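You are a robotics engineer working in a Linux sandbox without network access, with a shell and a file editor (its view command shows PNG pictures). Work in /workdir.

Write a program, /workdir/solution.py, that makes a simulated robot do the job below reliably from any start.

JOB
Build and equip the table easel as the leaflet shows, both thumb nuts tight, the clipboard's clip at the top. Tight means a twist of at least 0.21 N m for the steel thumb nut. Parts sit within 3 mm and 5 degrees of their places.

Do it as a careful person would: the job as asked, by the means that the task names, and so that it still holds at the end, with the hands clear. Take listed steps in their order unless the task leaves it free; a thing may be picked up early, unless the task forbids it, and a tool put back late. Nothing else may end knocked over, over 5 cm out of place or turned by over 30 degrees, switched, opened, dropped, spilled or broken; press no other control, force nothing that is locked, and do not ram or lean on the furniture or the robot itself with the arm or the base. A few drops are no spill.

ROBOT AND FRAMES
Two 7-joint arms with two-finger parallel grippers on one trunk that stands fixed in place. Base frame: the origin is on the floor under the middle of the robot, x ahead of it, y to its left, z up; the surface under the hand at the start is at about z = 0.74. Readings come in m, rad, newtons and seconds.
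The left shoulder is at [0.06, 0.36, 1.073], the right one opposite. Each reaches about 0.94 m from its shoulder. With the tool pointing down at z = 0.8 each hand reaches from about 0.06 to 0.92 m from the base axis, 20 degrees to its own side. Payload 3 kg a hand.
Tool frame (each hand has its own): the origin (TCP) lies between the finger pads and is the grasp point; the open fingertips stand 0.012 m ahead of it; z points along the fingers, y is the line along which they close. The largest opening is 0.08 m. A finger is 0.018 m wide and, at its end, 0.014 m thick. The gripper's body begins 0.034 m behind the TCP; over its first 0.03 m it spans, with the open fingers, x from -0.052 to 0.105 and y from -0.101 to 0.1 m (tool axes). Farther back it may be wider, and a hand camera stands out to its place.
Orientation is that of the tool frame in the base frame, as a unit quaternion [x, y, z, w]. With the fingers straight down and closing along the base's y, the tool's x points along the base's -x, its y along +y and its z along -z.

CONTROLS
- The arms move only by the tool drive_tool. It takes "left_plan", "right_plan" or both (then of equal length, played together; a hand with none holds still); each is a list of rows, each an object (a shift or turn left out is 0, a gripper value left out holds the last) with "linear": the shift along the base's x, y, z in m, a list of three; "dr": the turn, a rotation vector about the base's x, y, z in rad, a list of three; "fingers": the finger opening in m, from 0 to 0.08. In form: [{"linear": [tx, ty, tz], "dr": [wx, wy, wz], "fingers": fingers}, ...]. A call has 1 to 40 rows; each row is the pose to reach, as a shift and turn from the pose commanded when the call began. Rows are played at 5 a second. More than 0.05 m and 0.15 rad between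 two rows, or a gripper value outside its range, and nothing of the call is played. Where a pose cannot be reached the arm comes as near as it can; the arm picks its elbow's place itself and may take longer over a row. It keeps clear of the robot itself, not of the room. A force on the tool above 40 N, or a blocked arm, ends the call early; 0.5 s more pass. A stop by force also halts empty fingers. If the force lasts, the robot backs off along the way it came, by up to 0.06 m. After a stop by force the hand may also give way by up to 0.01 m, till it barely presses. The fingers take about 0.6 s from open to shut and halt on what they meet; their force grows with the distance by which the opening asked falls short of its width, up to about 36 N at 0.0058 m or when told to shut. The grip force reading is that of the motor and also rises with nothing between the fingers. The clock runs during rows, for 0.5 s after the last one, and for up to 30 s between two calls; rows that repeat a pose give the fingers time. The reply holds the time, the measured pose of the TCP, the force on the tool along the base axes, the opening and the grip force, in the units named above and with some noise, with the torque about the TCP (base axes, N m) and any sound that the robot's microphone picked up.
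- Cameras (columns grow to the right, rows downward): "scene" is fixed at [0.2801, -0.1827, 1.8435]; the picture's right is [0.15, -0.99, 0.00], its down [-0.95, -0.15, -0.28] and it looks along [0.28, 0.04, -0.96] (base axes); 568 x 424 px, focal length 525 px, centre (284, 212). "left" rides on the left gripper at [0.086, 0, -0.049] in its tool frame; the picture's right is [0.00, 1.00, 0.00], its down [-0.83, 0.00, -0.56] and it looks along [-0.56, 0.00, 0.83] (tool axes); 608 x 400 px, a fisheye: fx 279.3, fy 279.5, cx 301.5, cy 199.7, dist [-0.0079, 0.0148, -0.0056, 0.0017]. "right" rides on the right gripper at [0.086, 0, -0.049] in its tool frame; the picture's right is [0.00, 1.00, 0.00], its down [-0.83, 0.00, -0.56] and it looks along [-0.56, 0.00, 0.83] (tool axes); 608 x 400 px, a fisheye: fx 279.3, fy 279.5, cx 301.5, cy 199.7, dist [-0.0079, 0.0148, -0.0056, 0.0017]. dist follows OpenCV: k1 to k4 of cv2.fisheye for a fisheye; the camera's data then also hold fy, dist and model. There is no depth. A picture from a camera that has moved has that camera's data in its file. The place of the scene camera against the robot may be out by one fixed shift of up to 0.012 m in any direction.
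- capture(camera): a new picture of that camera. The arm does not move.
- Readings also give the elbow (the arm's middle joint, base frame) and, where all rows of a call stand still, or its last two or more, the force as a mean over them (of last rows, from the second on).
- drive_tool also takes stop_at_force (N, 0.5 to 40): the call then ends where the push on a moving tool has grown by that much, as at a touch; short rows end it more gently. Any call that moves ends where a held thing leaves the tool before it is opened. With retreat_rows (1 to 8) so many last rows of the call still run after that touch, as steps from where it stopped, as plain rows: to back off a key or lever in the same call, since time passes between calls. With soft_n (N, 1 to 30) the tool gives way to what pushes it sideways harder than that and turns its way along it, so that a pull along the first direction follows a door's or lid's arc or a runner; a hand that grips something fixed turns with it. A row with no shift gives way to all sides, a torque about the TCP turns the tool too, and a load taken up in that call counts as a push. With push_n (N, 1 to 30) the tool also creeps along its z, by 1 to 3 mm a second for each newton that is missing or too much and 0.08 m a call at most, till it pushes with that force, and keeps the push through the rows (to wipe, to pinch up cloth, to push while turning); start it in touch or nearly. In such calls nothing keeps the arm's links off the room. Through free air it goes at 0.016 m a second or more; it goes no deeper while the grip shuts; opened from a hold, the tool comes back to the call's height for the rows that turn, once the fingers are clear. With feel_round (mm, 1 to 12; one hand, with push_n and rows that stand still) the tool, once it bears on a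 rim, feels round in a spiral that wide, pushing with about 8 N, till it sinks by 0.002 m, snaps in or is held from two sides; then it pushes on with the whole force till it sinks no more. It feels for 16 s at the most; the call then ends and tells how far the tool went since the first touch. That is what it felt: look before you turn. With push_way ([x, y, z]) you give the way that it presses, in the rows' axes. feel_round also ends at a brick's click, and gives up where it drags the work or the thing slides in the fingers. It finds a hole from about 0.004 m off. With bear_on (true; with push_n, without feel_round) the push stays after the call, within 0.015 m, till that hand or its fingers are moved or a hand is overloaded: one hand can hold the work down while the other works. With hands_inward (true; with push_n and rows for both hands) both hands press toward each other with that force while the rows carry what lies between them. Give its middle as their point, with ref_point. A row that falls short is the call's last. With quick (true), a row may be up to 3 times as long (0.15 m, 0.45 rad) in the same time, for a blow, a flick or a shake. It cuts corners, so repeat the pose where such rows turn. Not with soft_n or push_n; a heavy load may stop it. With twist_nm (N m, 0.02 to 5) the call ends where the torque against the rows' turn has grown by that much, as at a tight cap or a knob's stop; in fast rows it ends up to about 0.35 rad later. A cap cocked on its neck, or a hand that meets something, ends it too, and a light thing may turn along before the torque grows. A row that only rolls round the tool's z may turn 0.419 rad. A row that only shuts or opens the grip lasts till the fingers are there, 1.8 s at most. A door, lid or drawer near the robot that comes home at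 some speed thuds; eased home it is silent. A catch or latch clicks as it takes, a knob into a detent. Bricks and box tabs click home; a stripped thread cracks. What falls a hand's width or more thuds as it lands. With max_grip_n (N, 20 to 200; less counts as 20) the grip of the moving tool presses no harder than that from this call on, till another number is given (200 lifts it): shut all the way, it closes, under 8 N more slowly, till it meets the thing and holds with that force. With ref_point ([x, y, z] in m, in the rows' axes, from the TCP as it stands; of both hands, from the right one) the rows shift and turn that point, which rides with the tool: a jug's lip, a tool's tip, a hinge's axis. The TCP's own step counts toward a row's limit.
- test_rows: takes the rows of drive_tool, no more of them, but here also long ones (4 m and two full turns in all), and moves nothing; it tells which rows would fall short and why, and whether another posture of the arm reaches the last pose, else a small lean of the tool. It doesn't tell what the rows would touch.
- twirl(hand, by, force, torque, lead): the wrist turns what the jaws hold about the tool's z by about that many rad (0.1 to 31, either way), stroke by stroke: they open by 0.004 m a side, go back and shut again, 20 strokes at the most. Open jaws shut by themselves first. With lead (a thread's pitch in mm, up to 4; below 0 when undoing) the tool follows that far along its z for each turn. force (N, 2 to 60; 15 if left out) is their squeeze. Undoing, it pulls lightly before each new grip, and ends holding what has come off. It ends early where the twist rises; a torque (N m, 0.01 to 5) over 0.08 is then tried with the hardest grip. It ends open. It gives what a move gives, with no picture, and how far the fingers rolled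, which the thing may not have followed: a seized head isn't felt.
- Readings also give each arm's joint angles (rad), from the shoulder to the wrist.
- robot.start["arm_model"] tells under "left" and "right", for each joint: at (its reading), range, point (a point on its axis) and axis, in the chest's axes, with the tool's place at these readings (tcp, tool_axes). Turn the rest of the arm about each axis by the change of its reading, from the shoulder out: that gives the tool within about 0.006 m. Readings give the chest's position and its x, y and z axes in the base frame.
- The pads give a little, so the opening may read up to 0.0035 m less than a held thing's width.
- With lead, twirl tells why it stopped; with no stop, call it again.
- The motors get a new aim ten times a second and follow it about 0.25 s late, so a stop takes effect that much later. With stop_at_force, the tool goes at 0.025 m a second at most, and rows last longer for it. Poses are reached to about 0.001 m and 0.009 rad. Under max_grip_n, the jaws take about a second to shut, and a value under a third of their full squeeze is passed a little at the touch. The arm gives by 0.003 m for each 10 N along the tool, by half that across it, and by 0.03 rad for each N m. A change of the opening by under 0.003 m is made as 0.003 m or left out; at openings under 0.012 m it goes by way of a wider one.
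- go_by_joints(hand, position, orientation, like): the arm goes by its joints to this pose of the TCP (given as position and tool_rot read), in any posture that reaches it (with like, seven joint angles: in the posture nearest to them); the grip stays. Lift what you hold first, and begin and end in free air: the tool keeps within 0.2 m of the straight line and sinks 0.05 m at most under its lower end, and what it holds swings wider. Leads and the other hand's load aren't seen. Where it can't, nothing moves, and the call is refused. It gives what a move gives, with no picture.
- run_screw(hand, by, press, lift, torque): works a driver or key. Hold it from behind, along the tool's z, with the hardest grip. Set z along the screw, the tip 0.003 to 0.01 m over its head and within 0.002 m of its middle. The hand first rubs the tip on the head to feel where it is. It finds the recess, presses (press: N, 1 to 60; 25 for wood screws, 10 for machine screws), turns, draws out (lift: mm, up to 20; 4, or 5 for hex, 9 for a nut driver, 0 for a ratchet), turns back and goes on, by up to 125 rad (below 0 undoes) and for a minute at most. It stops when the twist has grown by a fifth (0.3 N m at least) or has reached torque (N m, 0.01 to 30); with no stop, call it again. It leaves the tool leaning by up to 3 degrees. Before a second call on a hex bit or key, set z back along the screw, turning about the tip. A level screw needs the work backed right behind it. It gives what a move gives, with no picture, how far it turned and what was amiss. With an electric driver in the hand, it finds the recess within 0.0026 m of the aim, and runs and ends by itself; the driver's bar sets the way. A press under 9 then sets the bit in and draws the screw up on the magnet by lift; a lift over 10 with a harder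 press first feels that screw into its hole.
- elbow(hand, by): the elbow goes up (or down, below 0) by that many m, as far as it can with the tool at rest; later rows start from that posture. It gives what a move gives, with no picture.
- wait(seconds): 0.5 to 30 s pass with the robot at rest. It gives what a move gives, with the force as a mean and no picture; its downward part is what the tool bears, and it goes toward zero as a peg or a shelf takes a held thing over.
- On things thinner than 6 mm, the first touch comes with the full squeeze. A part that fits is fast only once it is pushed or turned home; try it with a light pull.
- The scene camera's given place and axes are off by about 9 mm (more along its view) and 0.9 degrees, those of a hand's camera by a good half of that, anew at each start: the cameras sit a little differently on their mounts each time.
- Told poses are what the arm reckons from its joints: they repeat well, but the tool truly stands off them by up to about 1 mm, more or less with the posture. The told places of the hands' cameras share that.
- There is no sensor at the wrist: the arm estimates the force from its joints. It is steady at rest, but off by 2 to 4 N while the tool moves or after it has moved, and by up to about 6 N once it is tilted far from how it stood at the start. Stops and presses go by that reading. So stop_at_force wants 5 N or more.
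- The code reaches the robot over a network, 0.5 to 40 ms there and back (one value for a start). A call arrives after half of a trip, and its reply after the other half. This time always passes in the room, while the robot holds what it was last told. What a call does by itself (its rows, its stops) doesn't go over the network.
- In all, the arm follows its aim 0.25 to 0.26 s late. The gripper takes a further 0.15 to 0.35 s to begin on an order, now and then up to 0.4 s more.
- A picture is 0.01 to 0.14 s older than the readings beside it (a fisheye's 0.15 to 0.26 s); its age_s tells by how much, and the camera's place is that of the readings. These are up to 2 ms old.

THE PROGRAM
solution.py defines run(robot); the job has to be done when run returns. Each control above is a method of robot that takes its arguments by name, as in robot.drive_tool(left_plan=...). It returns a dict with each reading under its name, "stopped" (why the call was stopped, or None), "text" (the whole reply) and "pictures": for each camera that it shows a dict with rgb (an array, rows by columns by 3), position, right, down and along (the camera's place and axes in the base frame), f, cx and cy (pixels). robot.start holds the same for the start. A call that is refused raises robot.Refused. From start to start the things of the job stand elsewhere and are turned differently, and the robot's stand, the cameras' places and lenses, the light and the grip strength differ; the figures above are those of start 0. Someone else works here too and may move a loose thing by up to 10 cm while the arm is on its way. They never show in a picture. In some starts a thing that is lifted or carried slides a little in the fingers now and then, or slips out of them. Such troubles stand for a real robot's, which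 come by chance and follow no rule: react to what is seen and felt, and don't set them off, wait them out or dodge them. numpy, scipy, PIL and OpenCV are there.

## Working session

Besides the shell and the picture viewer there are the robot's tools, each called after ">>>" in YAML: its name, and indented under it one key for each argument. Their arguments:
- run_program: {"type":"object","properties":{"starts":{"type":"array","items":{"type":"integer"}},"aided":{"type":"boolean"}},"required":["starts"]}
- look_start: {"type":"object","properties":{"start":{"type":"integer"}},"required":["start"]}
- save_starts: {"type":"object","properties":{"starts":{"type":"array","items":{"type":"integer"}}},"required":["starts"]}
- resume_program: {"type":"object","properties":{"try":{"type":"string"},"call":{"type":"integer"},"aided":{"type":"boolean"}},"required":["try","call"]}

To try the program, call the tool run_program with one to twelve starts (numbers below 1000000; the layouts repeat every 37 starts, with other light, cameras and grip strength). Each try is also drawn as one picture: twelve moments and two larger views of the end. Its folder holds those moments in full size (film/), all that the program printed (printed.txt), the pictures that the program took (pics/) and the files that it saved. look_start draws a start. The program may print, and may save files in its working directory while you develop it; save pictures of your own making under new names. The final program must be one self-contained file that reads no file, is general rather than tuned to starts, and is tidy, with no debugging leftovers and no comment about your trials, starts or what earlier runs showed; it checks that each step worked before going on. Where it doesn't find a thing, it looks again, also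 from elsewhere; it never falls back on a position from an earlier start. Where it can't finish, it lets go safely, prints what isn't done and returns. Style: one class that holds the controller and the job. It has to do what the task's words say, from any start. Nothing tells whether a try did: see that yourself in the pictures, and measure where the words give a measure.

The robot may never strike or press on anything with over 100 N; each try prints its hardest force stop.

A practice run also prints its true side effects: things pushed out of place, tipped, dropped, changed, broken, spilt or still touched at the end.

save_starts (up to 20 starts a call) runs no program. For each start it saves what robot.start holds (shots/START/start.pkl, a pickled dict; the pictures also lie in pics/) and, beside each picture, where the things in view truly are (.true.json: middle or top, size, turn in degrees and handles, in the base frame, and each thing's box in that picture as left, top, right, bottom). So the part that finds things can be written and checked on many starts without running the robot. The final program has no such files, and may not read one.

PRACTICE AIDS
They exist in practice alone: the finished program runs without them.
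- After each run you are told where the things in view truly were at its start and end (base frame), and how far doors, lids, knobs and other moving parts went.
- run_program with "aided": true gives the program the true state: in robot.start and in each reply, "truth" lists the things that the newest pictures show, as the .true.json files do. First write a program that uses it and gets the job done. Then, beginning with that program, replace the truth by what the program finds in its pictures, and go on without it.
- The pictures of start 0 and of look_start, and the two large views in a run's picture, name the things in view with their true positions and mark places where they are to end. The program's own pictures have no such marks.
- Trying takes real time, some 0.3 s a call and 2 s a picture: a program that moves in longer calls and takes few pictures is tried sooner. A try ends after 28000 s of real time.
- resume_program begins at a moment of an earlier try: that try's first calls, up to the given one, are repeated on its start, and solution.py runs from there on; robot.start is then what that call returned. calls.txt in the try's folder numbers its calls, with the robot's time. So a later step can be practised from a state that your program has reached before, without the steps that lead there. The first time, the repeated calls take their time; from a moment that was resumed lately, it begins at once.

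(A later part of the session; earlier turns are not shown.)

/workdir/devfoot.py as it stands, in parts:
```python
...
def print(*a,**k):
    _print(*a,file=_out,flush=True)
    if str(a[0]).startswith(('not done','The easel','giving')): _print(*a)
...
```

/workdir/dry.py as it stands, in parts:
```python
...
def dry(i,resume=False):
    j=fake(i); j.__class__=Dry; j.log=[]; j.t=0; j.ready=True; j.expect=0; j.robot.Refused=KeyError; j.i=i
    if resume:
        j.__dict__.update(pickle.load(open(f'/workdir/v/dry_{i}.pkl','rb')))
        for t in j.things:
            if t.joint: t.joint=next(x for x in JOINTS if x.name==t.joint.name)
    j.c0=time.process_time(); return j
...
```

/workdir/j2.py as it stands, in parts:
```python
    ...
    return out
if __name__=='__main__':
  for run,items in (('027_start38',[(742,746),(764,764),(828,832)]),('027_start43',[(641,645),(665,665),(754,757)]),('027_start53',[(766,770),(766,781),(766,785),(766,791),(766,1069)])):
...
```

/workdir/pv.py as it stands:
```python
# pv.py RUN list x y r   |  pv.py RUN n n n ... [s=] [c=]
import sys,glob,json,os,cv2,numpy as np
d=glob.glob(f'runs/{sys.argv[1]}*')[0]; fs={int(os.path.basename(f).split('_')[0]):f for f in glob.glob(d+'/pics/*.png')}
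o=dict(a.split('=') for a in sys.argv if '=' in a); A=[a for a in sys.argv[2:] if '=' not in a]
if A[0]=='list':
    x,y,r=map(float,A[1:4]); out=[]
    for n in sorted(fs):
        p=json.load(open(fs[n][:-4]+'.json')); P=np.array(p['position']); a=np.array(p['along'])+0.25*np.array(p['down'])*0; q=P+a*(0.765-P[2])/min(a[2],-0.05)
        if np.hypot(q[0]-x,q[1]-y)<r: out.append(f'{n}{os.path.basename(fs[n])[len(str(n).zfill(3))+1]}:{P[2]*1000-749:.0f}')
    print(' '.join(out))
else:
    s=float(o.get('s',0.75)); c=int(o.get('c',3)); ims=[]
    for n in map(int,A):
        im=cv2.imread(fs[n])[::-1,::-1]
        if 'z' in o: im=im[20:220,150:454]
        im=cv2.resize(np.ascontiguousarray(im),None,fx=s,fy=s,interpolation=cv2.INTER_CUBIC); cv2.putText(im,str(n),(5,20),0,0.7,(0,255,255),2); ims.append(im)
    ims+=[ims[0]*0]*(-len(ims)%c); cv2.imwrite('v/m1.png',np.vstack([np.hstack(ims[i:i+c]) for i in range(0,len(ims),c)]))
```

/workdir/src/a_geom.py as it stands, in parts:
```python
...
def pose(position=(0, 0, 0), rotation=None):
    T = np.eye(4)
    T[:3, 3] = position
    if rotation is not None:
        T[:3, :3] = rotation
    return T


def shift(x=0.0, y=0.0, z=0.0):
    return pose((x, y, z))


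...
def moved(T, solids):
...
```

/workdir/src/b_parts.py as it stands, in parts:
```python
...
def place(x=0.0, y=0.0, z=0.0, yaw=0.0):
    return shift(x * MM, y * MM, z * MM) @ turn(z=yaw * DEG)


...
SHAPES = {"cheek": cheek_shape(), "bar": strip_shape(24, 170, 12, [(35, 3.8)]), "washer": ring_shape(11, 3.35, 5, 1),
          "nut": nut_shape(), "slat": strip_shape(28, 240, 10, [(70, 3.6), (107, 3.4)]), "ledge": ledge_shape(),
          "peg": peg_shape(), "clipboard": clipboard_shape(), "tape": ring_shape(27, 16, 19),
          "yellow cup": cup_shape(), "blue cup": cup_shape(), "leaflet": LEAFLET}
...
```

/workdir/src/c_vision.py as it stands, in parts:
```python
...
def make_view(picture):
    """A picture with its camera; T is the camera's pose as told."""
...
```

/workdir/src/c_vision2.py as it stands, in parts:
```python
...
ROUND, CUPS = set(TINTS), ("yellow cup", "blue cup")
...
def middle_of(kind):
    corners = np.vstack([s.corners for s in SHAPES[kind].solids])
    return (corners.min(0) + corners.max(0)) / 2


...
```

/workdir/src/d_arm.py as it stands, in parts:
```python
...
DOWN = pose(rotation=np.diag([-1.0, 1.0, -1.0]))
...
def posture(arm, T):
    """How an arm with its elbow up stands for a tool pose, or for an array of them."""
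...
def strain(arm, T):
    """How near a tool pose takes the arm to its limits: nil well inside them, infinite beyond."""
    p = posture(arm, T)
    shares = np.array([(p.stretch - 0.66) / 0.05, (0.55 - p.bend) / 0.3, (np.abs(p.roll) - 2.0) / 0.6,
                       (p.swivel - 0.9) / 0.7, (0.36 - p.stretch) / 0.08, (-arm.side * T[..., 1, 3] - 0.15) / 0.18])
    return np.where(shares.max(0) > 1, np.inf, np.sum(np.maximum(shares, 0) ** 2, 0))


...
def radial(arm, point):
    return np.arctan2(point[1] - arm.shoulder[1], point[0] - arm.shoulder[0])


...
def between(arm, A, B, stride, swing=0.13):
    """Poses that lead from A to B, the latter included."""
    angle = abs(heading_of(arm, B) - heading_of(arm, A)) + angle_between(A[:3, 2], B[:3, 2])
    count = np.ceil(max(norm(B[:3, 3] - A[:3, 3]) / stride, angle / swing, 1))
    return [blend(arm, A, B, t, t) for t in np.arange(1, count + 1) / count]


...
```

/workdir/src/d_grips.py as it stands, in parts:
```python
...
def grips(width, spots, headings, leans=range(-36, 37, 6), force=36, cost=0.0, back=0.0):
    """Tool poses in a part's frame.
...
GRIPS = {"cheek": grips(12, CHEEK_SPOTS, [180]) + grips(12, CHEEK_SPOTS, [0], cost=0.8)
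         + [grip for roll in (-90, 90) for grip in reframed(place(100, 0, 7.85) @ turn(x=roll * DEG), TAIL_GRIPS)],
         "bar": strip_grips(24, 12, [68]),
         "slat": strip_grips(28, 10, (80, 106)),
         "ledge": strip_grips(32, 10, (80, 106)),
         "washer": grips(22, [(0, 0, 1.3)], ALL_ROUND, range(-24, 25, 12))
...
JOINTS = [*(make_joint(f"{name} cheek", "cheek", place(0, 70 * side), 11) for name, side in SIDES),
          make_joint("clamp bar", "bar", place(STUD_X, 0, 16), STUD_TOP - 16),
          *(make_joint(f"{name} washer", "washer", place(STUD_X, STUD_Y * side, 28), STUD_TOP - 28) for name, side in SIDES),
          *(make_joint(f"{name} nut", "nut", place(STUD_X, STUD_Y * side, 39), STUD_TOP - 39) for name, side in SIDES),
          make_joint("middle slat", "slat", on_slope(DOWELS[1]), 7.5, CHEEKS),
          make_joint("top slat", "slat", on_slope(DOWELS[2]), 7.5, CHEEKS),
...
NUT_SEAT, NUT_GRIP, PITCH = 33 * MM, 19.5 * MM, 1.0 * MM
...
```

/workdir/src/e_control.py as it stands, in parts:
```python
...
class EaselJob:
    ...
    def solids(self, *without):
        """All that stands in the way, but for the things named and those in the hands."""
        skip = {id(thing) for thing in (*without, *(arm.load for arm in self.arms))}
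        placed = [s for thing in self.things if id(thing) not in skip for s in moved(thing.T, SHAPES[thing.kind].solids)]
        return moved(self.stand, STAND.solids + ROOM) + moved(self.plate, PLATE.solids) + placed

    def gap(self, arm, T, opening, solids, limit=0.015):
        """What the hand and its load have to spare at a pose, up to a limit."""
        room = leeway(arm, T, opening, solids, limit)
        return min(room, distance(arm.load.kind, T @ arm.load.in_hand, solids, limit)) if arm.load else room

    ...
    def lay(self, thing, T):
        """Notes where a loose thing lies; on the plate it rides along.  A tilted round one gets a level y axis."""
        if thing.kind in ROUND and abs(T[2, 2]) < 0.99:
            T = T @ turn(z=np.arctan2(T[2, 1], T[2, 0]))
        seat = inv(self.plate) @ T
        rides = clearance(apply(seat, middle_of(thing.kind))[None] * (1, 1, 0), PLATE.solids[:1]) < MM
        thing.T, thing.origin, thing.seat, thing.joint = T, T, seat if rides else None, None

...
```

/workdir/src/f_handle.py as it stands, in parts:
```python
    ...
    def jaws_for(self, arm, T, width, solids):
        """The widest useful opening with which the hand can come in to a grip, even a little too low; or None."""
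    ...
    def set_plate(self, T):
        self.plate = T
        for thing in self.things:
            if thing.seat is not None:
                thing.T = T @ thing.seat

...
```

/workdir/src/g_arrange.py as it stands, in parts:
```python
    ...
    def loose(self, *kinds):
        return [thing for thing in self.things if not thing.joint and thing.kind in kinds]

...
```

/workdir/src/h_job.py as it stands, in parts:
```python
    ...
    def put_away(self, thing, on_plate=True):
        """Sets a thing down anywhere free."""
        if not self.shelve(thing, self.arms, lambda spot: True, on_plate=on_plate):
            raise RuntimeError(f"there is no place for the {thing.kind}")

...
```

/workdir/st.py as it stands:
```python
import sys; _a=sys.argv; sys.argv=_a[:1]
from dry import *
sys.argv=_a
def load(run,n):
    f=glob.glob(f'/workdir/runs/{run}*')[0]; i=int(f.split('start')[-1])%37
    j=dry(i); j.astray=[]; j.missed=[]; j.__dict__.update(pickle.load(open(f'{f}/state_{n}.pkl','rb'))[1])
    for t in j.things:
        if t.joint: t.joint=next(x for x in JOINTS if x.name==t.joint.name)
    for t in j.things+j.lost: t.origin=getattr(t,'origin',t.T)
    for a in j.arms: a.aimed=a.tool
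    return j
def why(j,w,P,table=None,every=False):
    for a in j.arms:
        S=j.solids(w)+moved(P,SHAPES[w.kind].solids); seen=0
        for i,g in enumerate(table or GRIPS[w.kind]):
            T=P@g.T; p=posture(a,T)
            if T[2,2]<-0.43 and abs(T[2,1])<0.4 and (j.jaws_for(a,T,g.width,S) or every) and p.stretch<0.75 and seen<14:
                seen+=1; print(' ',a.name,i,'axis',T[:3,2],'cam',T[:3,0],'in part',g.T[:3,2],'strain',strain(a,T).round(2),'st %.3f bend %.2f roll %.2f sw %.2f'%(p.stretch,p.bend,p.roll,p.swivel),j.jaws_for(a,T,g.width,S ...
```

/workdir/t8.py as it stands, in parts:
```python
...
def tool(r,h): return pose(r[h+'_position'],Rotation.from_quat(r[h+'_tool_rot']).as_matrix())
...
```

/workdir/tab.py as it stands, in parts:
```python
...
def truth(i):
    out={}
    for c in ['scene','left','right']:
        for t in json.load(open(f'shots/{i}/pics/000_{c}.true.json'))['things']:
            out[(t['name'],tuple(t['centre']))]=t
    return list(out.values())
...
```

```bash
cd /workdir && python pv.py 039_start136 128 130 135 139 141 148 150 177 182 190 192 197 s=0.56 c=4; cat src/d_arm.py; sed -n 1,70p src/d_grips.py
```

```text
# ---------------------------------------------------------------- arms and hands

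DOWN = pose(rotation=np.diag([-1.0, 1.0, -1.0]))
OPEN = 0.08
TIP = 12.3
CAMERA = (0.086, 0, -0.049)


def box_skin(xs, ys, zs, pitch):
    """Points on the faces of a box given in millimetres."""
    points = grid(*(np.linspace(a, b, int(np.ceil((b - a) / pitch)) + 1) for a, b in (xs, ys, zs)))
    return points[np.any((points == points.min(0)) | (points == points.max(0)), 1)] * MM


def fingertip_shape():
    """The outlines of the black pads of the open hand."""
    lines = [((8.7, 49.4, -4), (8.7, 49.25, 9), (0, -1, 0)), ((8.7, 42.5, 9.9), (8.7, 48.5, 9.9), (0, 0, -1)),
             ((7, 48.2, -5.5), (-7, 48.2, -5.5), (0, -1, 0)), ((-8.7, 40.5, -5.2), (-8.7, 47.5, -5.4), (0, 0, 1)),
             ((-8.7, 39.9, -5), (-8.7, 39.9, 0.5), (0, 1, 0))]
    edges = np.vstack([line(a, b, 1.2, dark) for a, b, dark in lines])
    return shape([], [edges, edges * [*np.tile([1, -1, 1], 3), -1]])


FINGERTIPS = fingertip_shape()
PALM = hull(np.vstack([grid((-20, 20), (-101, 101), [-34]), grid((-28, 28), (-103, 103), (-48, -100))]) * MM)
# A hand's body, wrist and camera with the room that the other hand leaves round them.
HAND_ROOM = [box((-46, 46), (-118, 118), (-115, -22)), box((-64, 117), (-29, 29), (-90, -26)), cylinder(70, (-300, -90))]
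BODY_SKIN = np.vstack([box_skin((-20, 20), (-101, 101), (-48, -34), 7), box_skin((-31, 31), (-103, 103), (-100, -48), 9),
                       box_skin((-52, -28), (-17, 17), (-75, -40), 8), box_skin((30, 105), (-20, 20), (-78, -34), 8),
                       *(ring_points(52, z, 24) for z in range(-200, -99, 14))])
FINGER_SKIN = np.vstack([box_skin((-9, 9), (0, 14), (-6, 9), 3.6), box_skin((-10, 10), (8, 20), (-15, -8), 5),
                         box_skin((-10.5, 10.5), (12, 26.5), (-34, -17), 5.5)])
TIP_SKIN = grid(np.linspace(-8.7, 8.7, 5), np.linspace(0, 13, 5), [TIP]) * MM
BALL = unit(grid(*[steps(2, 1)] * 3)[np.abs(grid(*[steps(2, 1)] * 3)).max(1) == 2])


def both_fingers(points, opening):
    points = points + (0, opening / 2, 0)
    return np.vstack([points, points * (1, -1, 1)])


def finger_solids(opening):
    tip = grid((-9, 9), (0, 14), (-6.5, TIP))
    shank = np.vstack([grid((-9, 9), (6, 14), [-5]), grid((-10.5, 10.5), (12, 26.5), (-24, -35))])
    return [hull(half) for corners in (tip, shank) for half in np.split(both_fingers(corners * MM, opening), 2)]


def posture(arm, T):
    """How an arm with its elbow up stands for a tool pose, or for an array of them."""
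    def across(v, axis):
        return unit(v - axis * np.sum(v * axis, -1, keepdims=True))

    upper, lower = 0.3266, 0.3928
    axis = T[..., :3, 2]
    flange = T[..., :3, 3] - 0.207 * axis - arm.shoulder
    outward = across(flange * (1, 1, 0), axis)
    for _ in range(5):
        wrist = flange - 0.088 * outward
        stretch = norm(wrist, axis=-1, keepdims=True)
        dip = 0.212 + np.arccos(np.clip((stretch ** 2 + lower ** 2 - upper ** 2) / (2 * stretch * lower), -1, 1))
        forearm = unit(wrist) * np.cos(dip) - across(UP, unit(wrist)) * np.sin(dip)
        outward = unit(outward + 2 * across(forearm, axis))
    roll = arm.side * np.arctan2(np.sum(np.cross(outward, T[..., :3, 0]) * axis, -1), -np.sum(outward * T[..., :3, 0], -1))
    swivel = np.sum(unit(np.cross(UP, wrist)) * np.cross(outward, axis), -1)
    return Record(wrist=wrist + arm.shoulder, forearm=forearm, stretch=stretch[..., 0], roll=wrap(roll + 0.785),
                  bend=np.arccos(np.sum(forearm * axis, -1)), swivel=np.arccos(np.clip(swivel, -1, 1)))


def strain(arm, T):
    """How near a tool pose takes the arm to its limits: nil well inside them, infinite beyond."""
    p = posture(arm, T)
    shares = np.array([(p.stretch - 0.66) / 0.05, (0.55 - p.bend) / 0.3, (np.abs(p.roll) - 2.0) / 0.6,
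                       (p.swivel - 0.9) / 0.7, (0.36 - p.stretch) / 0.08, (-arm.side * T[..., 1, 3] - 0.15) / 0.18])
    return np.where(shares.max(0) > 1, np.inf, np.sum(np.maximum(shares, 0) ** 2, 0))


def arm_skin(arm, T):
    """Points on the hand's body, the wrist and the forearm's end."""
    p = posture(arm, T)
    return np.vstack([apply(T, BODY_SKIN)] + [p.wrist - back * p.forearm + 0.075 * BALL for back in (0, 0.07, 0.14)])


def leeway(arm, T, opening, solids, limit=11 * MM):
    """What the hand has to spare from the solids, beyond the least that it needs; below zero it would touch."""
    if clearance(apply(T, both_fingers(TIP_SKIN, opening)), solids, MM) < 0.2 * MM:
        return -1.0
    fingers = clearance(apply(T, both_fingers(FINGER_SKIN, opening)), solids, limit + 1.2 * MM) - 1.2 * MM
    return fingers if fingers < 0 else min(fingers, clearance(arm_skin(arm, T), solids, limit + 3 * MM) - 3 * MM)


def tool_pose(position, axis, heading):
    """The tool pointing along an axis; with the heading nil its camera is on the robot's side."""
    return pose(position) @ align(-UP, axis) @ turn(z=heading) @ DOWN


def heading_of(arm, T):
    """A pose's heading, counted so that the wrist turns between any two headings without meeting its stop."""
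    heading = yaw_of(align(T[:3, 2], -UP) @ T @ DOWN)
    return heading + 2 * np.pi * np.round((radial(arm, T[:3, 3]) + arm.side * (posture(arm, T).roll - 0.785) - heading) / (2 * np.pi))


def radial(arm, point):
    return np.arctan2(point[1] - arm.shoulder[1], point[0] - arm.shoulder[0])


def blend(arm, A, B, share, turn_share):
    """The pose a share of the way from A to B, turned by another share; a cup in the hand tilts no more than it must."""
    a, b = heading_of(arm, A), heading_of(arm, B)
    mean = A + turn_share * (B - A)
    T = tool_pose((A + share * (B - A))[:3, 3], unit(mean[:3, 2]), a + turn_share * (b - a))
    if arm.load and arm.load.kind in CUPS:
        T = about(T[:3, 3], align((T @ arm.load.in_hand)[:3, 2], unit((mean @ arm.load.in_hand)[:3, 2]))) @ T
    return T


def between(arm, A, B, stride, swing=0.13):
    """Poses that lead from A to B, the latter included."""
    angle = abs(heading_of(arm, B) - heading_of(arm, A)) + angle_between(A[:3, 2], B[:3, 2])
    count = np.ceil(max(norm(B[:3, 3] - A[:3, 3]) / stride, angle / swing, 1))
    return [blend(arm, A, B, t, t) for t in np.arange(1, count + 1) / count]


def paced(poses, strides):
    """Rows along the poses, each no longer than the stride that is given for its place."""
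    moves = np.array([untwist(inv(A) @ B) for A, B in zip(poses, poses[1:])])
    lengths, angles = norm(moves[:, :3], axis=1), norm(moves[:, 3:], axis=1)
    durations = np.maximum((lengths + 0.1 * angles) / np.minimum(strides[1:], strides[:-1]), angles / 0.13)
    times = np.r_[0, np.cumsum(durations + 1e-6)]
    places = np.interp(np.linspace(0, times[-1], int(times[-1]) + 2)[1:-1], times, np.arange(len(poses)))
    return [poses[int(p)] @ twist(moves[int(p)] * (p % 1)) for p in places] + poses[-1:]
# ---------------------------------------------------------------- grips and seats

def grips(width, spots, headings, leans=range(-36, 37, 6), force=36, cost=0.0, back=0.0):
    """Tool poses in a part's frame.

    A spot is (x, y, height of the fingertips) in mm; the first is the best.  The TCP stays back from it by so many mm.
    """
    rows = []
    for rank, (x, y, z) in enumerate(spots):
        for heading, lean in grid(headings, leans):
            height = z + (TIP - back) * np.cos(lean * DEG) + 9 * abs(np.sin(lean * DEG))
            rows.append(Record(T=place(x, y, height, heading) @ turn(y=lean * DEG) @ DOWN @ shift(z=-back * MM), force=force,
                               width=width * MM, cost=cost + 0.25 * np.sqrt(rank) + (lean / 24) ** 2))
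    return rows


def skew_grips(width, height, depths, leans, force=36):
    """Grips for a round part that lies on its side: the fingertips reach so deep past a point on its axis."""
    return [Record(T=place(0, 0, height, heading) @ turn(y=side * lean * DEG) @ DOWN @ shift(z=(depth - TIP) * MM),
                   force=force, width=width * MM, cost=2 + lean / 45 + (7 - depth) / 4)
            for depth, lean, side, heading in grid(depths, leans, (-1, 1), (0, 180))]


def reframed(T, table):
    """Grips that are given in another frame."""
    return [Record(**{**vars(grip), "T": T @ grip.T}) for grip in table]


def strip_grips(width, thickness, ends):
    """Grips across a strip near its middle or near its ends, and grips for when it has rolled onto its side."""
    ends = [side * y for y in ends for side in (-1, 1)]
    on_side = grips(thickness, [(0, y, 0) for y in (-50, 50, *ends)], (-90, 90), range(-30, 31, 10), cost=1)
    return (grips(width, [(0, y, z) for z in (-2, 1) for y in (0, -20, 20, -40, 40)], (-90, 90))
            + grips(width, [(0, y, 1) for y in ends], (-90, 90), range(-30, 31, 10), cost=3)
            + [grip for roll in (-90, 90) for grip in reframed(place(z=thickness / 2) @ turn(y=roll * DEG), on_side)])


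def overturned(kind):
    return about(middle_of(kind), turn(y=np.pi))


ALL_ROUND = np.arange(0, 360, 15)
CHEEK_SPOTS = [(10, 0, 42), (10, 0, 50)]
TAIL_GRIPS = grips(15.7, [(x, 0, z) for z in (-4.5, -2) for x in (0, 10)], (0, 180), range(-30, 31, 10), cost=1)
GRIPS = {"cheek": grips(12, CHEEK_SPOTS, [180]) + grips(12, CHEEK_SPOTS, [0], cost=0.8)
         + [grip for roll in (-90, 90) for grip in reframed(place(100, 0, 7.85) @ turn(x=roll * DEG), TAIL_GRIPS)],
         "bar": strip_grips(24, 12, [68]),
         "slat": strip_grips(28, 10, (80, 106)),
         "ledge": strip_grips(32, 10, (80, 106)),
         "washer": grips(22, [(0, 0, 1.3)], ALL_ROUND, range(-24, 25, 12))
         + [grip for height in (2.5, 8, -3) for grip in skew_grips(22, height, [5], (45, 65, 90))],
         "nut": grips(26.6, [(0, 0, 6.5), (0, 0, 2)], ALL_ROUND, range(-36, 37, 12))
         + skew_grips(26.6, 11.5, (7, 3), (45, 54, 70, 90, 105))
         + reframed(overturned("nut"), grips(26.6, [(0, 0, 0.8)], ALL_ROUND, (-50, 0, 50), back=5)),
         "peg": grips(13.6, [(0, 0, 12), (0, 0, 16)], ALL_ROUND, range(-36, 37, 12))
         + skew_grips(13.6, 17, [-0.7], [45]) + skew_grips(13.6, 18.3, [0.7], [54]) + skew_grips(13.6, 18, [3], [66.5])
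         + skew_grips(13.6, 16, (5.3, 3), (75, 83, 90, 97, 105))
         + reframed(overturned("peg"), grips(13.6, [(0, 0, 2)], ALL_ROUND, (-50, 50), back=5)),
         "clipboard": grips(9.5, [(58.2, 0, 10)], (-90, 90)) + grips(29, [(58.2, 0, 10)], (0, 180), range(-42, 43, 6), cost=0.5),
         "tape": grips(54, [(0, 0, 3), (0, 0, 8)], ALL_ROUND, range(-24, 25, 12), force=25) + skew_grips(54, 9.5, [9], (45, 65, 90), 25),
         **{kind: grips(50, [(0, 0, 24), (0, 0, 30)], ALL_ROUND, range(-24, 25, 8), force=20)
            + skew_grips(50, 30, (10, 7), (45, 60, 90), force=25) + skew_grips(50, 17, (10, 7), (90, 110, 130), force=25) for kind in CUPS}}
# How far a part may sink between the pads and still be held.
SAG = {"cheek": 0.014}
# Tilts at which a part may be let go, each with the tilt at which it then comes to rest.
SETTLING = {"nut": ((0, 0), (24, 0), (90, 90), (108, 90)), "peg": ((0, 0), (90, 90)),
            "washer": ((0, 0), (25, 0), (60, 0)), "tape": ((0, 0), (25, 0), (55, 0)),
            **{kind: ((0, 0), (24, 0), (90, 90)) for kind in CUPS}}
# Poses to drag a part: the shut fingers press on its top; the ledge is pinched by its lip, however the hand leans.
PRESSES = grips(0, [(0, 0, 0), *ring_points(4.5, 0, 8) / MM], ALL_ROUND, range(-24, 25, 12))
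```

View /workdir/v/m1.png

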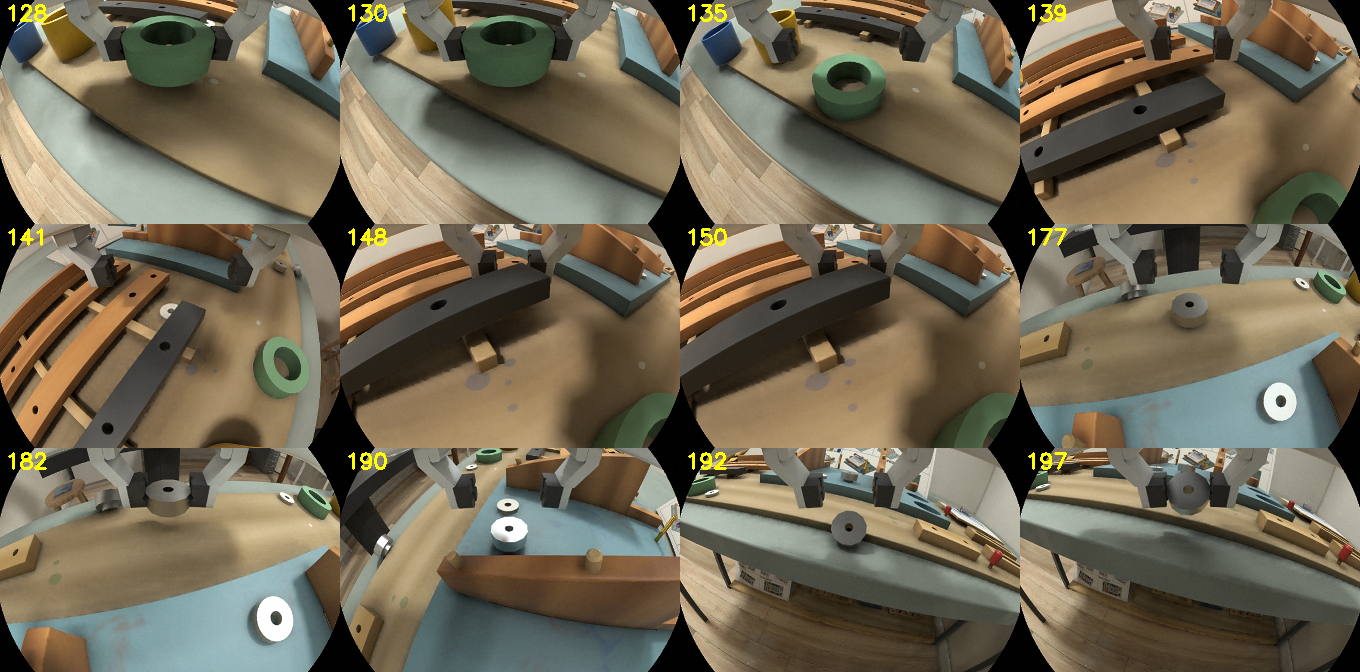

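```bash
cd /workdir && cat > r136.py <<'E'
from st import *
import json
def state():
    j=dry(25); j.missed=[]; j.astray=[]
    a=j.arms[1]; j.arms[0].parked=True
    for jt in JOINTS[:2]:
        t=[t for t in j.things if t.kind=='cheek' and not t.joint][0]; t.joint=jt; t.seat=jt.seat
    j.set_plate(j.plate)
    W=j.loose('washer'); N=j.loose('nut')
    j.lay(W[0],pose((0.632,0.025,0.749))); j.lay(W[1],pose((0.741,-0.106,0.765)))
    j.lay(j.loose('tape')[0],pose((0.646,0.08,0.749)))
    N.sort(key=lambda t:-t.T[2,2]); j.lay(N[0],pose((0.754,-0.15,0.765)))
    p=json.load(open(glob.glob('runs/039_start136/pics/197_*.json')[0])); p['rgb']=np.zeros((400,608,3),np.uint8)
    st=pickle.load(open('shots/25/start.pkl','rb'))
    v=make_view(p); a.tool=a.aimed=v.T@inv(a.mount); a.opening=0.0255
    nut=N[1]; return j,a,nut
if __name__=='__main__':
    j,a,nut=state()
    print(mm(a.tool@DOWN),a.tool[:3,2],a.tool[:3,0],mm(nut.T)); 
    T=shift(z=0.018)@nut.T
    best=min(((norm(T@place(yaw=y)@g.T-a.tool),y,i) for i,g in enumerate(GRIPS['nut']) for y in [0]))
    g=GRIPS['nut'][best[2]]; print(best,mm(g.T@DOWN))
    nut.in_hand=inv(g.T); a.load=nut; nut.T=a.tool@nut.in_hand; nut.seat=None; nut.width=0.0255; nut.tries=0; print(mm(nut.T))
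    p=posture(a,a.tool); print(p.stretch,p.bend,p.roll,p.swivel,strain(a,a.tool),j.gap(a,a.tool,a.opening,j.solids()))
    orig=j.route
    def route(arm,goal,opening):
        print('route to',mm(goal@DOWN),goal[:3,2],goal[:3,0],strain(arm,goal),posture(arm,goal).roll,j.gap(arm,goal,opening,j.solids())); return orig(arm,goal,opening)
    j.route=route
    try: j.put_away(nut)
    except RuntimeError as e: print(e)
    print(j.log)
E
python r136.py
```

```text
[ 597.  -179.6  777.3  -10.6  -18.8   10.8] [ 0.34 -0.15 -0.93] [-0.93 -0.21 -0.3 ] [ 613.3 -180.   747.1    0.   -52.     0. ]
(np.float64(0.07144579560163963), 0, 13) [ 0.   0.  21.7 -4.7 35.8 14.5]
[ 614.8 -179.5  764.8    0.2  -54.9    0.2]
0.4753161516064589 0.2600017819898757 1.9589323050354164 1.1404050671937669 1.0523811163254622 0.009454461575216566
route to [ 656.6 -176.4  786.7   14.1   34.1  -43.5] [-0.42  0.42 -0.81] [-0.57  0.57  0.59] 0.0 1.4217791564079905 0.0076469864663511215
the right hand has no free way
['shelve nut r [-168  -49  -16]']
```

```bash
cd /workdir && cat > r136b.py <<'E'
from r136 import *
j,a,nut=state(); g=GRIPS['nut'][13]; nut.in_hand=inv(g.T); a.load=nut; nut.T=a.tool@nut.in_hand; nut.seat=None; nut.width=0.0255; nut.tries=0
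G=[]
def route(arm,goal,opening): G.append(goal); raise RuntimeError
o=j.route; j.route=route
try: j.put_away(nut)
except RuntimeError: pass
goal=G[0]; start=a.tool; S=j.solids()
way=[start]+between(a,start,goal,0.012,0.065)
for T in way[:14]:
    out=''
    for dz in (0,0.01,0.03,0.05):
        p=posture(a,shift(z=dz)@T); out+=f' | b {p.bend:.2f} r {p.roll:.2f} s {p.swivel:.2f} g {1000*j.gap(a,shift(z=dz)@T,0.0255,S):.0f}'
    print(mm(T@DOWN),out)
E
python r136b.py
cat > r142.py <<'E'
from st import *
def state(x=0.945,y=0.181,lay=31,kind='yellow cup'):
    j=dry(lay); j.missed=[]; j.astray=[]
    for jt in JOINTS:
        if jt.kind in CUPS: continue
        t=[t for t in j.things if t.kind==jt.kind and not t.joint][0]; t.joint=jt; t.seat=jt.seat if jt.kind!='nut' else shift(*jt.seat[:2,3],NUT_SEAT)
        if jt.kind=='nut': j.tight.add(jt.name)
    j.set_plate(j.plate); c=j.loose(kind)[0]; j.lay(c,pose((x,y,0.74))); return j,c
if __name__=='__main__':
    print([(t['centre'],t['tilt']) for t in truth(31) if 'yellow' in t['name']])
    j,c=state(); print(mm(j.plate), middle_of('yellow cup'))
    a=j.arms[0]; S=j.solids(c)
    for lean in range(0,75,8):
        g=grips(50,[(0,0,24)],[np.degrees(radial(a,c.T[:3,3]))],[-lean,lean])
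        for h in g:
            T=c.T@h.T; p=posture(a,T)
            if T[0,2]>=0: print(lean,T[:3,2],f'{p.stretch:.3f} {p.bend:.2f} {p.roll:.2f}',j.jaws_for(a,T,0.05,S+moved(c.T,SHAPES[c.kind].solids)))
E
python r142.py; grep -n "^ROOM" -B3 -A5 src/b_parts.py; grep -n "def cup_shape" -A16 src/b_parts.py
```

```text
[ 597.  -179.6  777.3  -10.6  -18.8   10.8]  | b 0.26 r 1.96 s 1.14 g 9 | b 0.27 r 1.92 s 1.10 g 15 | b 0.28 r 1.85 s 1.03 g 15 | b 0.30 r 1.78 s 0.95 g 15
[ 598.9 -179.5  777.6   -9.2  -17.8    9. ]  | b 0.25 r 1.91 s 1.06 g 9 | b 0.25 r 1.87 s 1.02 g 15 | b 0.27 r 1.80 s 0.94 g 15 | b 0.29 r 1.73 s 0.86 g 15
[ 600.8 -179.4  778.    -7.8  -16.8    7.3]  | b 0.23 r 1.85 s 0.96 g 9 | b 0.24 r 1.81 s 0.92 g 15 | b 0.26 r 1.74 s 0.84 g 15 | b 0.28 r 1.67 s 0.77 g 15
[ 602.7 -179.3  778.3   -6.5  -15.6    5.5]  | b 0.22 r 1.78 s 0.85 g 8 | b 0.23 r 1.74 s 0.81 g 15 | b 0.26 r 1.67 s 0.74 g 15 | b 0.28 r 1.61 s 0.67 g 15
[ 604.7 -179.2  778.6   -5.1  -14.4    3.7]  | b 0.22 r 1.70 s 0.73 g 8 | b 0.23 r 1.66 s 0.70 g 15 | b 0.26 r 1.60 s 0.63 g 15 | b 0.28 r 1.54 s 0.56 g 15
[ 606.6 -179.1  778.9   -3.8  -13.2    1.9]  | b 0.22 r 1.61 s 0.60 g 9 | b 0.23 r 1.58 s 0.57 g 15 | b 0.26 r 1.53 s 0.51 g 15 | b 0.29 r 1.48 s 0.46 g 15
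[ 608.5 -179.   779.2   -2.5  -11.8    0.1]  | b 0.22 r 1.52 s 0.46 g 9 | b 0.24 r 1.49 s 0.44 g 15 | b 0.27 r 1.45 s 0.39 g 15 | b 0.30 r 1.41 s 0.35 g 15
[ 610.4 -178.9  779.5   -1.2  -10.4   -1.7]  | b 0.23 r 1.43 s 0.33 g 9 | b 0.25 r 1.41 s 0.31 g 15 | b 0.29 r 1.38 s 0.28 g 15 | b 0.32 r 1.35 s 0.25 g 15
[ 612.4 -178.8  779.8    0.1   -9.    -3.5]  | b 0.25 r 1.34 s 0.20 g 9 | b 0.27 r 1.33 s 0.19 g 15 | b 0.31 r 1.31 s 0.17 g 15 | b 0.35 r 1.30 s 0.15 g 15
[ 614.3 -178.7  780.1    1.3   -7.4   -5.3]  | b 0.28 r 1.27 s 0.09 g 10 | b 0.30 r 1.27 s 0.08 g 15 | b 0.33 r 1.26 s 0.07 g 15 | b 0.37 r 1.25 s 0.07 g 15
[ 616.2 -178.6  780.4    2.5   -5.8   -7.1]  | b 0.31 r 1.22 s 0.01 g 10 | b 0.33 r 1.22 s 0.01 g 15 | b 0.37 r 1.22 s 0.01 g 15 | b 0.40 r 1.22 s 0.01 g 15
[ 618.1 -178.5  780.7    3.7   -4.2   -8.9]  | b 0.35 r 1.17 s 0.09 g 10 | b 0.37 r 1.18 s 0.09 g 15 | b 0.40 r 1.18 s 0.08 g 15 | b 0.44 r 1.19 s 0.07 g 15
[ 620.1 -178.4  781.     4.8   -2.5  -10.7]  | b 0.39 r 1.14 s 0.16 g 10 | b 0.40 r 1.15 s 0.15 g 15 | b 0.44 r 1.16 s 0.14 g 15 | b 0.48 r 1.17 s 0.13 g 15
[ 622.  -178.3  781.3    5.8   -0.7  -12.5]  | b 0.43 r 1.12 s 0.21 g 10 | b 0.44 r 1.13 s 0.21 g 15 | b 0.48 r 1.14 s 0.19 g 15 | b 0.51 r 1.15 s 0.18 g 15
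[([0.856, 0.201, 0.763], 0)]
[ 675. -127.  765.    0.    0.    0.] [0.   0.   0.02]
0 [ 0.  0. -1.] 0.820 1.25 0.79 0.066
0 [ 0.  0. -1.] 0.820 1.25 0.79 0.066
8 [ 0.14 -0.03 -0.99] 0.794 1.09 0.79 0.066
16 [ 0.27 -0.05 -0.96] 0.771 0.92 0.79 0.066
24 [ 0.4  -0.08 -0.91] 0.752 0.75 0.79 0.066
32 [ 0.52 -0.11 -0.85] 0.738 0.57 0.79 0.066
40 [ 0.63 -0.13 -0.77] 0.728 0.39 0.79 None
48 [ 0.73 -0.15 -0.67] 0.725 0.21 0.79 None
56 [ 0.81 -0.16 -0.56] 0.727 0.03 0.79 None
64 [ 0.88 -0.18 -0.44] 0.736 0.15 -2.36 None
72 [ 0.93 -0.19 -0.31] 0.749 0.10 -2.36 None
100-
101-PLATE, STAND = plate_shape(), stand_shape()
102-# The table top, the wall at its right end and the smock.
103:ROOM = [box((-255, 600), (-765, 900), (TABLE - 40, TABLE)), box((-600, 600), (-800, -765), (TABLE, 700)),
104-        box((100, 310), (470, 640), (TABLE, TABLE + 70))]
105-LEAFLET = joined((place(z=TABLE + 6) @ turn(y=30 * DEG),
106-                  shape([box((0, 30), (-210, 210), (-6, 297))], [outline([(0, -210, 0), (0, 210, 0), (0, 210, 297), (0, -210, 297)], 8)])))
107-SHAPES = {"cheek": cheek_shape(), "bar": strip_shape(24, 170, 12, [(35, 3.8)]), "washer": ring_shape(11, 3.35, 5, 1),
108-          "nut": nut_shape(), "slat": strip_shape(28, 240, 10, [(70, 3.6), (107, 3.4)]), "ledge": ledge_shape(),
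86:def cup_shape():
87-    body = hull(np.vstack([ring_points(22, 0, 16), ring_points(25, 4, 16), ring_points(25, 46, 16)]))
88-    return shape([body], [circle(25, 46, 40), circle(22, 46, 40)], [(np.eye(4), 25, 5, 46)])
89-
90-
91-def stand_shape():
92-    """The mat with its rails, holders and peg block, in the frame that the plate has at first."""
93-    boxes = [((-210, 130), (-487, 412), (TABLE, MAT)), ((-190, -160), (-212, -122), (MAT, -2))]
94-    boxes += [((-100, 125), (y - 5, y + 5), (MAT, -6)) for y in (232, 322)]
95-    boxes += [((x - 16, x + 16), (-430, -262), (MAT, 0)) for x in (-155, -85)]
96-    boxes += [((-20, 110), (-447, -267), (MAT, -6))]
97-    bores = [circle(3.7, -2, 12, (-175, y), dark=1) for y in (-142, -192)]
98-    return shape([box(*b) for b in boxes], [box_edges(*b, 8) for b in boxes] + bores)
99-
100-
101-PLATE, STAND = plate_shape(), stand_shape()
102-# The table top, the wall at its right end and the smock.
```

```bash
cd /workdir && grep -n "raise RuntimeError" src/*.py | cut -c1-170; cat devfoot.py | head -80; cat x1.py; cat xd.py
```

```text
src/e_control.py:64:                raise RuntimeError(f"the {thing.kind} slipped out of the fingers")
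src/e_control.py:153:        raise RuntimeError(f"the {arm.name} hand has no free way")
src/e_control.py:171:            raise RuntimeError(f"the {arm.name} hand didn't arrive: {stopped}")
src/e_control.py:218:        raise RuntimeError("a place is out of the cameras' reach")
src/e_control.py:237:            raise RuntimeError("the kit wasn't found")
src/e_control.py:248:                raise RuntimeError(f"the {arm.name} camera couldn't be calibrated")
src/e_control.py:361:            raise RuntimeError("not found: " + ", ".join(sorted(self.missing())))
src/f_handle.py:100:            raise RuntimeError("the easel isn't seen where it was")
src/f_handle.py:131:            raise RuntimeError(f"the {thing.kind} isn't seen in the hand")
src/f_handle.py:151:                raise RuntimeError(f"the {thing.kind} isn't where it was")
src/f_handle.py:178:                raise RuntimeError(f"the {host.joint.name} isn't seen in its place")
src/f_handle.py:216:        raise RuntimeError(f"the {joint.name} doesn't sit in its place")
src/f_handle.py:258:            raise RuntimeError(f"the {thing.kind} wasn't caught")
src/f_handle.py:266:            raise RuntimeError(f"the {thing.kind} slid in the fingers")
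src/f_handle.py:306:                raise RuntimeError(f"the {joint.kind} has turned in the fingers")
src/f_handle.py:363:        raise RuntimeError(f"the {joint.name} didn't go into its seat")
src/f_handle.py:379:                raise RuntimeError(f"the {thing.kind} doesn't lie well in the fingers")
src/f_handle.py:416:            raise RuntimeError(f"no hand can turn the {nut.joint.name}")
src/f_handle.py:427:                raise RuntimeError(f"the {nut.joint.name} isn't seen on its stud")
src/f_handle.py:447:            raise RuntimeError(f"the {nut.joint.name} didn't get tight")
src/g_arrange.py:172:        raise RuntimeError(f"the {thing.kind} can't be got at")
src/g_arrange.py:222:            raise RuntimeError(f"the {thing.kind} wasn't taken over")
src/g_arrange.py:294:        raise RuntimeError(f"the {joint.name} is out of reach wherever the plate stands")
src/g_arrange.py:303:            raise RuntimeError("the plate has no way back")
src/g_arrange.py:328:                        raise RuntimeError(f"the {thing.kind} can't be moved out of the plate's way")
src/g_arrange.py:348:        raise RuntimeError("the plate can't be taken hold of")
src/g_arrange.py:361:                raise RuntimeError("the hand met something at the plate")
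src/g_arrange.py:389:            raise RuntimeError("the plate doesn't follow the hand")
src/h_job.py:65:            raise RuntimeError(f"there is no place for the {thing.kind}")
src/h_job.py:98:        raise RuntimeError("a step failed too often")

# ================================================================ DEV
import pickle, time, os, traceback, base64
np.set_printoptions(precision=2, suppress=True, linewidth=200)
STATE=None; DROPS=(); NDROPS=3; SEED=0
_out=open('trace.txt','w'); _print=print
def print(*a,**k):
    _print(*a,file=_out,flush=True)
    if str(a[0]).startswith(('not done','The easel','giving')): _print(*a)
class Recorder:
    def __init__(s, robot, n=0):
        s._r=robot; s.start=robot.start; s.Refused=robot.Refused; s.n=n; s.f=open('log.pkl','wb'); pickle.dump(('start',{},robot.start),s.f); s.last=robot.start; s.truth=robot.start.get('truth')
    def __getattr__(s, name):
        def call(**kw):
            s.n+=1
            r=getattr(s._r,name)(**kw); pickle.dump((name,kw,r),s.f); s.f.flush()
            if 'left_position' in r: s.last=r
            if r.get('pictures') and r.get('truth'): s.truth=r['truth']
            if (r.get('stopped') and not kw.get('stop_at_force')) or any('out of reach' in k for k in r): print(f'   [{s.n}] {name} stopped:',(r.get('stopped') or 'REACH')[:110])
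            snd=[(k,v) for k,v in r.items() if 'sound' in k or 'heard' in k]
            if snd: print(f'   [{s.n}] SOUND',snd)
            return r
        return call
def mm(T): return np.r_[T[:3,3]*1000, untwist(T)[3:]/DEG].round(2)
def six(v): return np.r_[v[:3]*1000,v[3:]/DEG].round(2)
def draw(view,items,scale=2,gain=1.2):
    im=cv2.resize(np.clip(view.image[...,::-1]*gain,0,255).astype(np.uint8),None,fx=scale,fy=scale,interpolation=cv2.INTER_CUBIC)
    for edges,col in items:
        for u in project(view,edges[:,:3]):
            cv2.circle(im,tuple(int(round(((x+0.5)*scale-0.5)*16)) for x in u),12,col,-1,cv2.LINE_AA,4)
    return np.ascontiguousarray(im[::-1,::-1])
DEVNAMES={'washer':'washer','nut':'nut','peg':'peg','tape':'tape','yellow':'yellow cup','blue':'blue cup'}
class Dev(EaselJob):
    def __init__(s,robot):
        if STATE:
            n,d=pickle.loads(base64.b64decode(STATE)); s.astray=[]; s.searched=[]; s.missed=[]; s.__dict__.update(d); s.restored=s.restored if isinstance(s.restored,list) else []; s.robot=Recorder(robot,n); s.relink(); [setattr(a,"aimed",getattr(a,"aimed",a.tool)) for a in s.arms]
        else: super().__init__(Recorder(robot))
    def relink(s):
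        for t in s.things:
            if t.joint: t.joint=next(j for j in JOINTS if j.name==t.joint.name)
    def save(s,tag):
        pickle.dump((s.robot.n,{k:v for k,v in s.__dict__.items() if k not in('robot',)}),open(f'state_{s.robot.n}.pkl','wb')); print(f'== [{s.robot.n}] t={s.robot.last.get("time_s",0):.0f} cpu={time.process_time():.0f}',tag)
    def look(s,arm):
        v=super().look(arm); v.n=s.robot.n; v.items=[]
        pickle.dump(Record(**{**vars(v),'image':None}),open(f'view_{v.n}.pkl','wb'))
        return v
    def trace(s,tag,*a):
        if a and isinstance(a[0],Record):
            view,model,found,prior,others=a
            print(f'   [{view.n}] {tag:9s} sup {found.support:.2f} n {found.count:.0f} d',mm(inv(prior)@found.T),)
            view.items.append((visible_edges(view,model,found.T,others),[(0,0,255),(0,255,0),(255,255,0),(255,0,255)][len(view.items)%4]))
            pickle.dump(Record(**{**vars(view),'image':None}),open(f'view_{view.n}.pkl','wb'))
        elif tag=='DONE':
            if not hasattr(s,'saved'): s.saved=set()
            if a[0] in s.saved or not s.mounted(a[0]): return
            s.saved.add(a[0]); t=s.mounted(a[0])[0]; s.save(a[0]+' '+s.versus(t))
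        elif tag=='found': print(f'   [{s.robot.n}] found',*a,s.versus(Record(kind=a[0],T=s.stand@pose(a[1][:3]/1000)@turn(*a[1][3:]*DEG))))
        elif tag=='shelve': print(f'   [{s.robot.n}]',tag,*a[:4])
        else: print(f'   [{s.robot.n}]',tag,*[six(x) if isinstance(x,np.ndarray) and x.shape==(6,) and tag in('error','after','seated','sits','step','felt') else x for x in a])
    def from_truth(s):
        for t in s.robot.start['truth']:
            for k,kind in DEVNAMES.items():
                if k in t['name']:
                    c=np.array(t['centre']); l=apply(inv(s.stand),c)
                    R=turn(y=-t['tilt']*DEG) if l[0]<-0.205 or t['tilt']>80 else turn(x=-t['tilt']*DEG)
                    s.things.append(Record(kind=kind,T=pose(c)@R@pose(-middle_of(kind)),seat=None, joint=None))
    def versus(s,t):
        c=apply(t.T,middle_of(t.kind)); xs=[x for x in s.robot.truth or [] if t.kind.split()[0] in x['name']]
        if not xs: return ''
        x=min(xs,key=lambda x:norm(x['centre']-c)); return f"TRUE d={((c-x['centre'])*1000).round(1)} tilt {x['tilt']} vs {angle_between(t.T[:3,2],UP)/DEG:.0f}"
    def find_missing(s):
        m=s.missing()
        try: super().find_missing()
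        except RuntimeError as e:
            if 'not found' in str(e):
                s.nf=getattr(s,'nf',0)+1
                if s.nf>=1: print('giving up (dev):',e); raise KeyError('dev stop')
            raise
        if m: s.save('found')
    def recover(s):
def run(robot):
    Dev(robot).run()
DROPS=('bar','nut','slat','ledge','peg','clipboard','tape','yellow cup','blue cup','washer')
SEED=6; NDROPS=5
def _t(s,nut): s.tight.add(nut.joint.name)
Dev.tighten=_t
def run(robot):
    Dev(robot).run()
```

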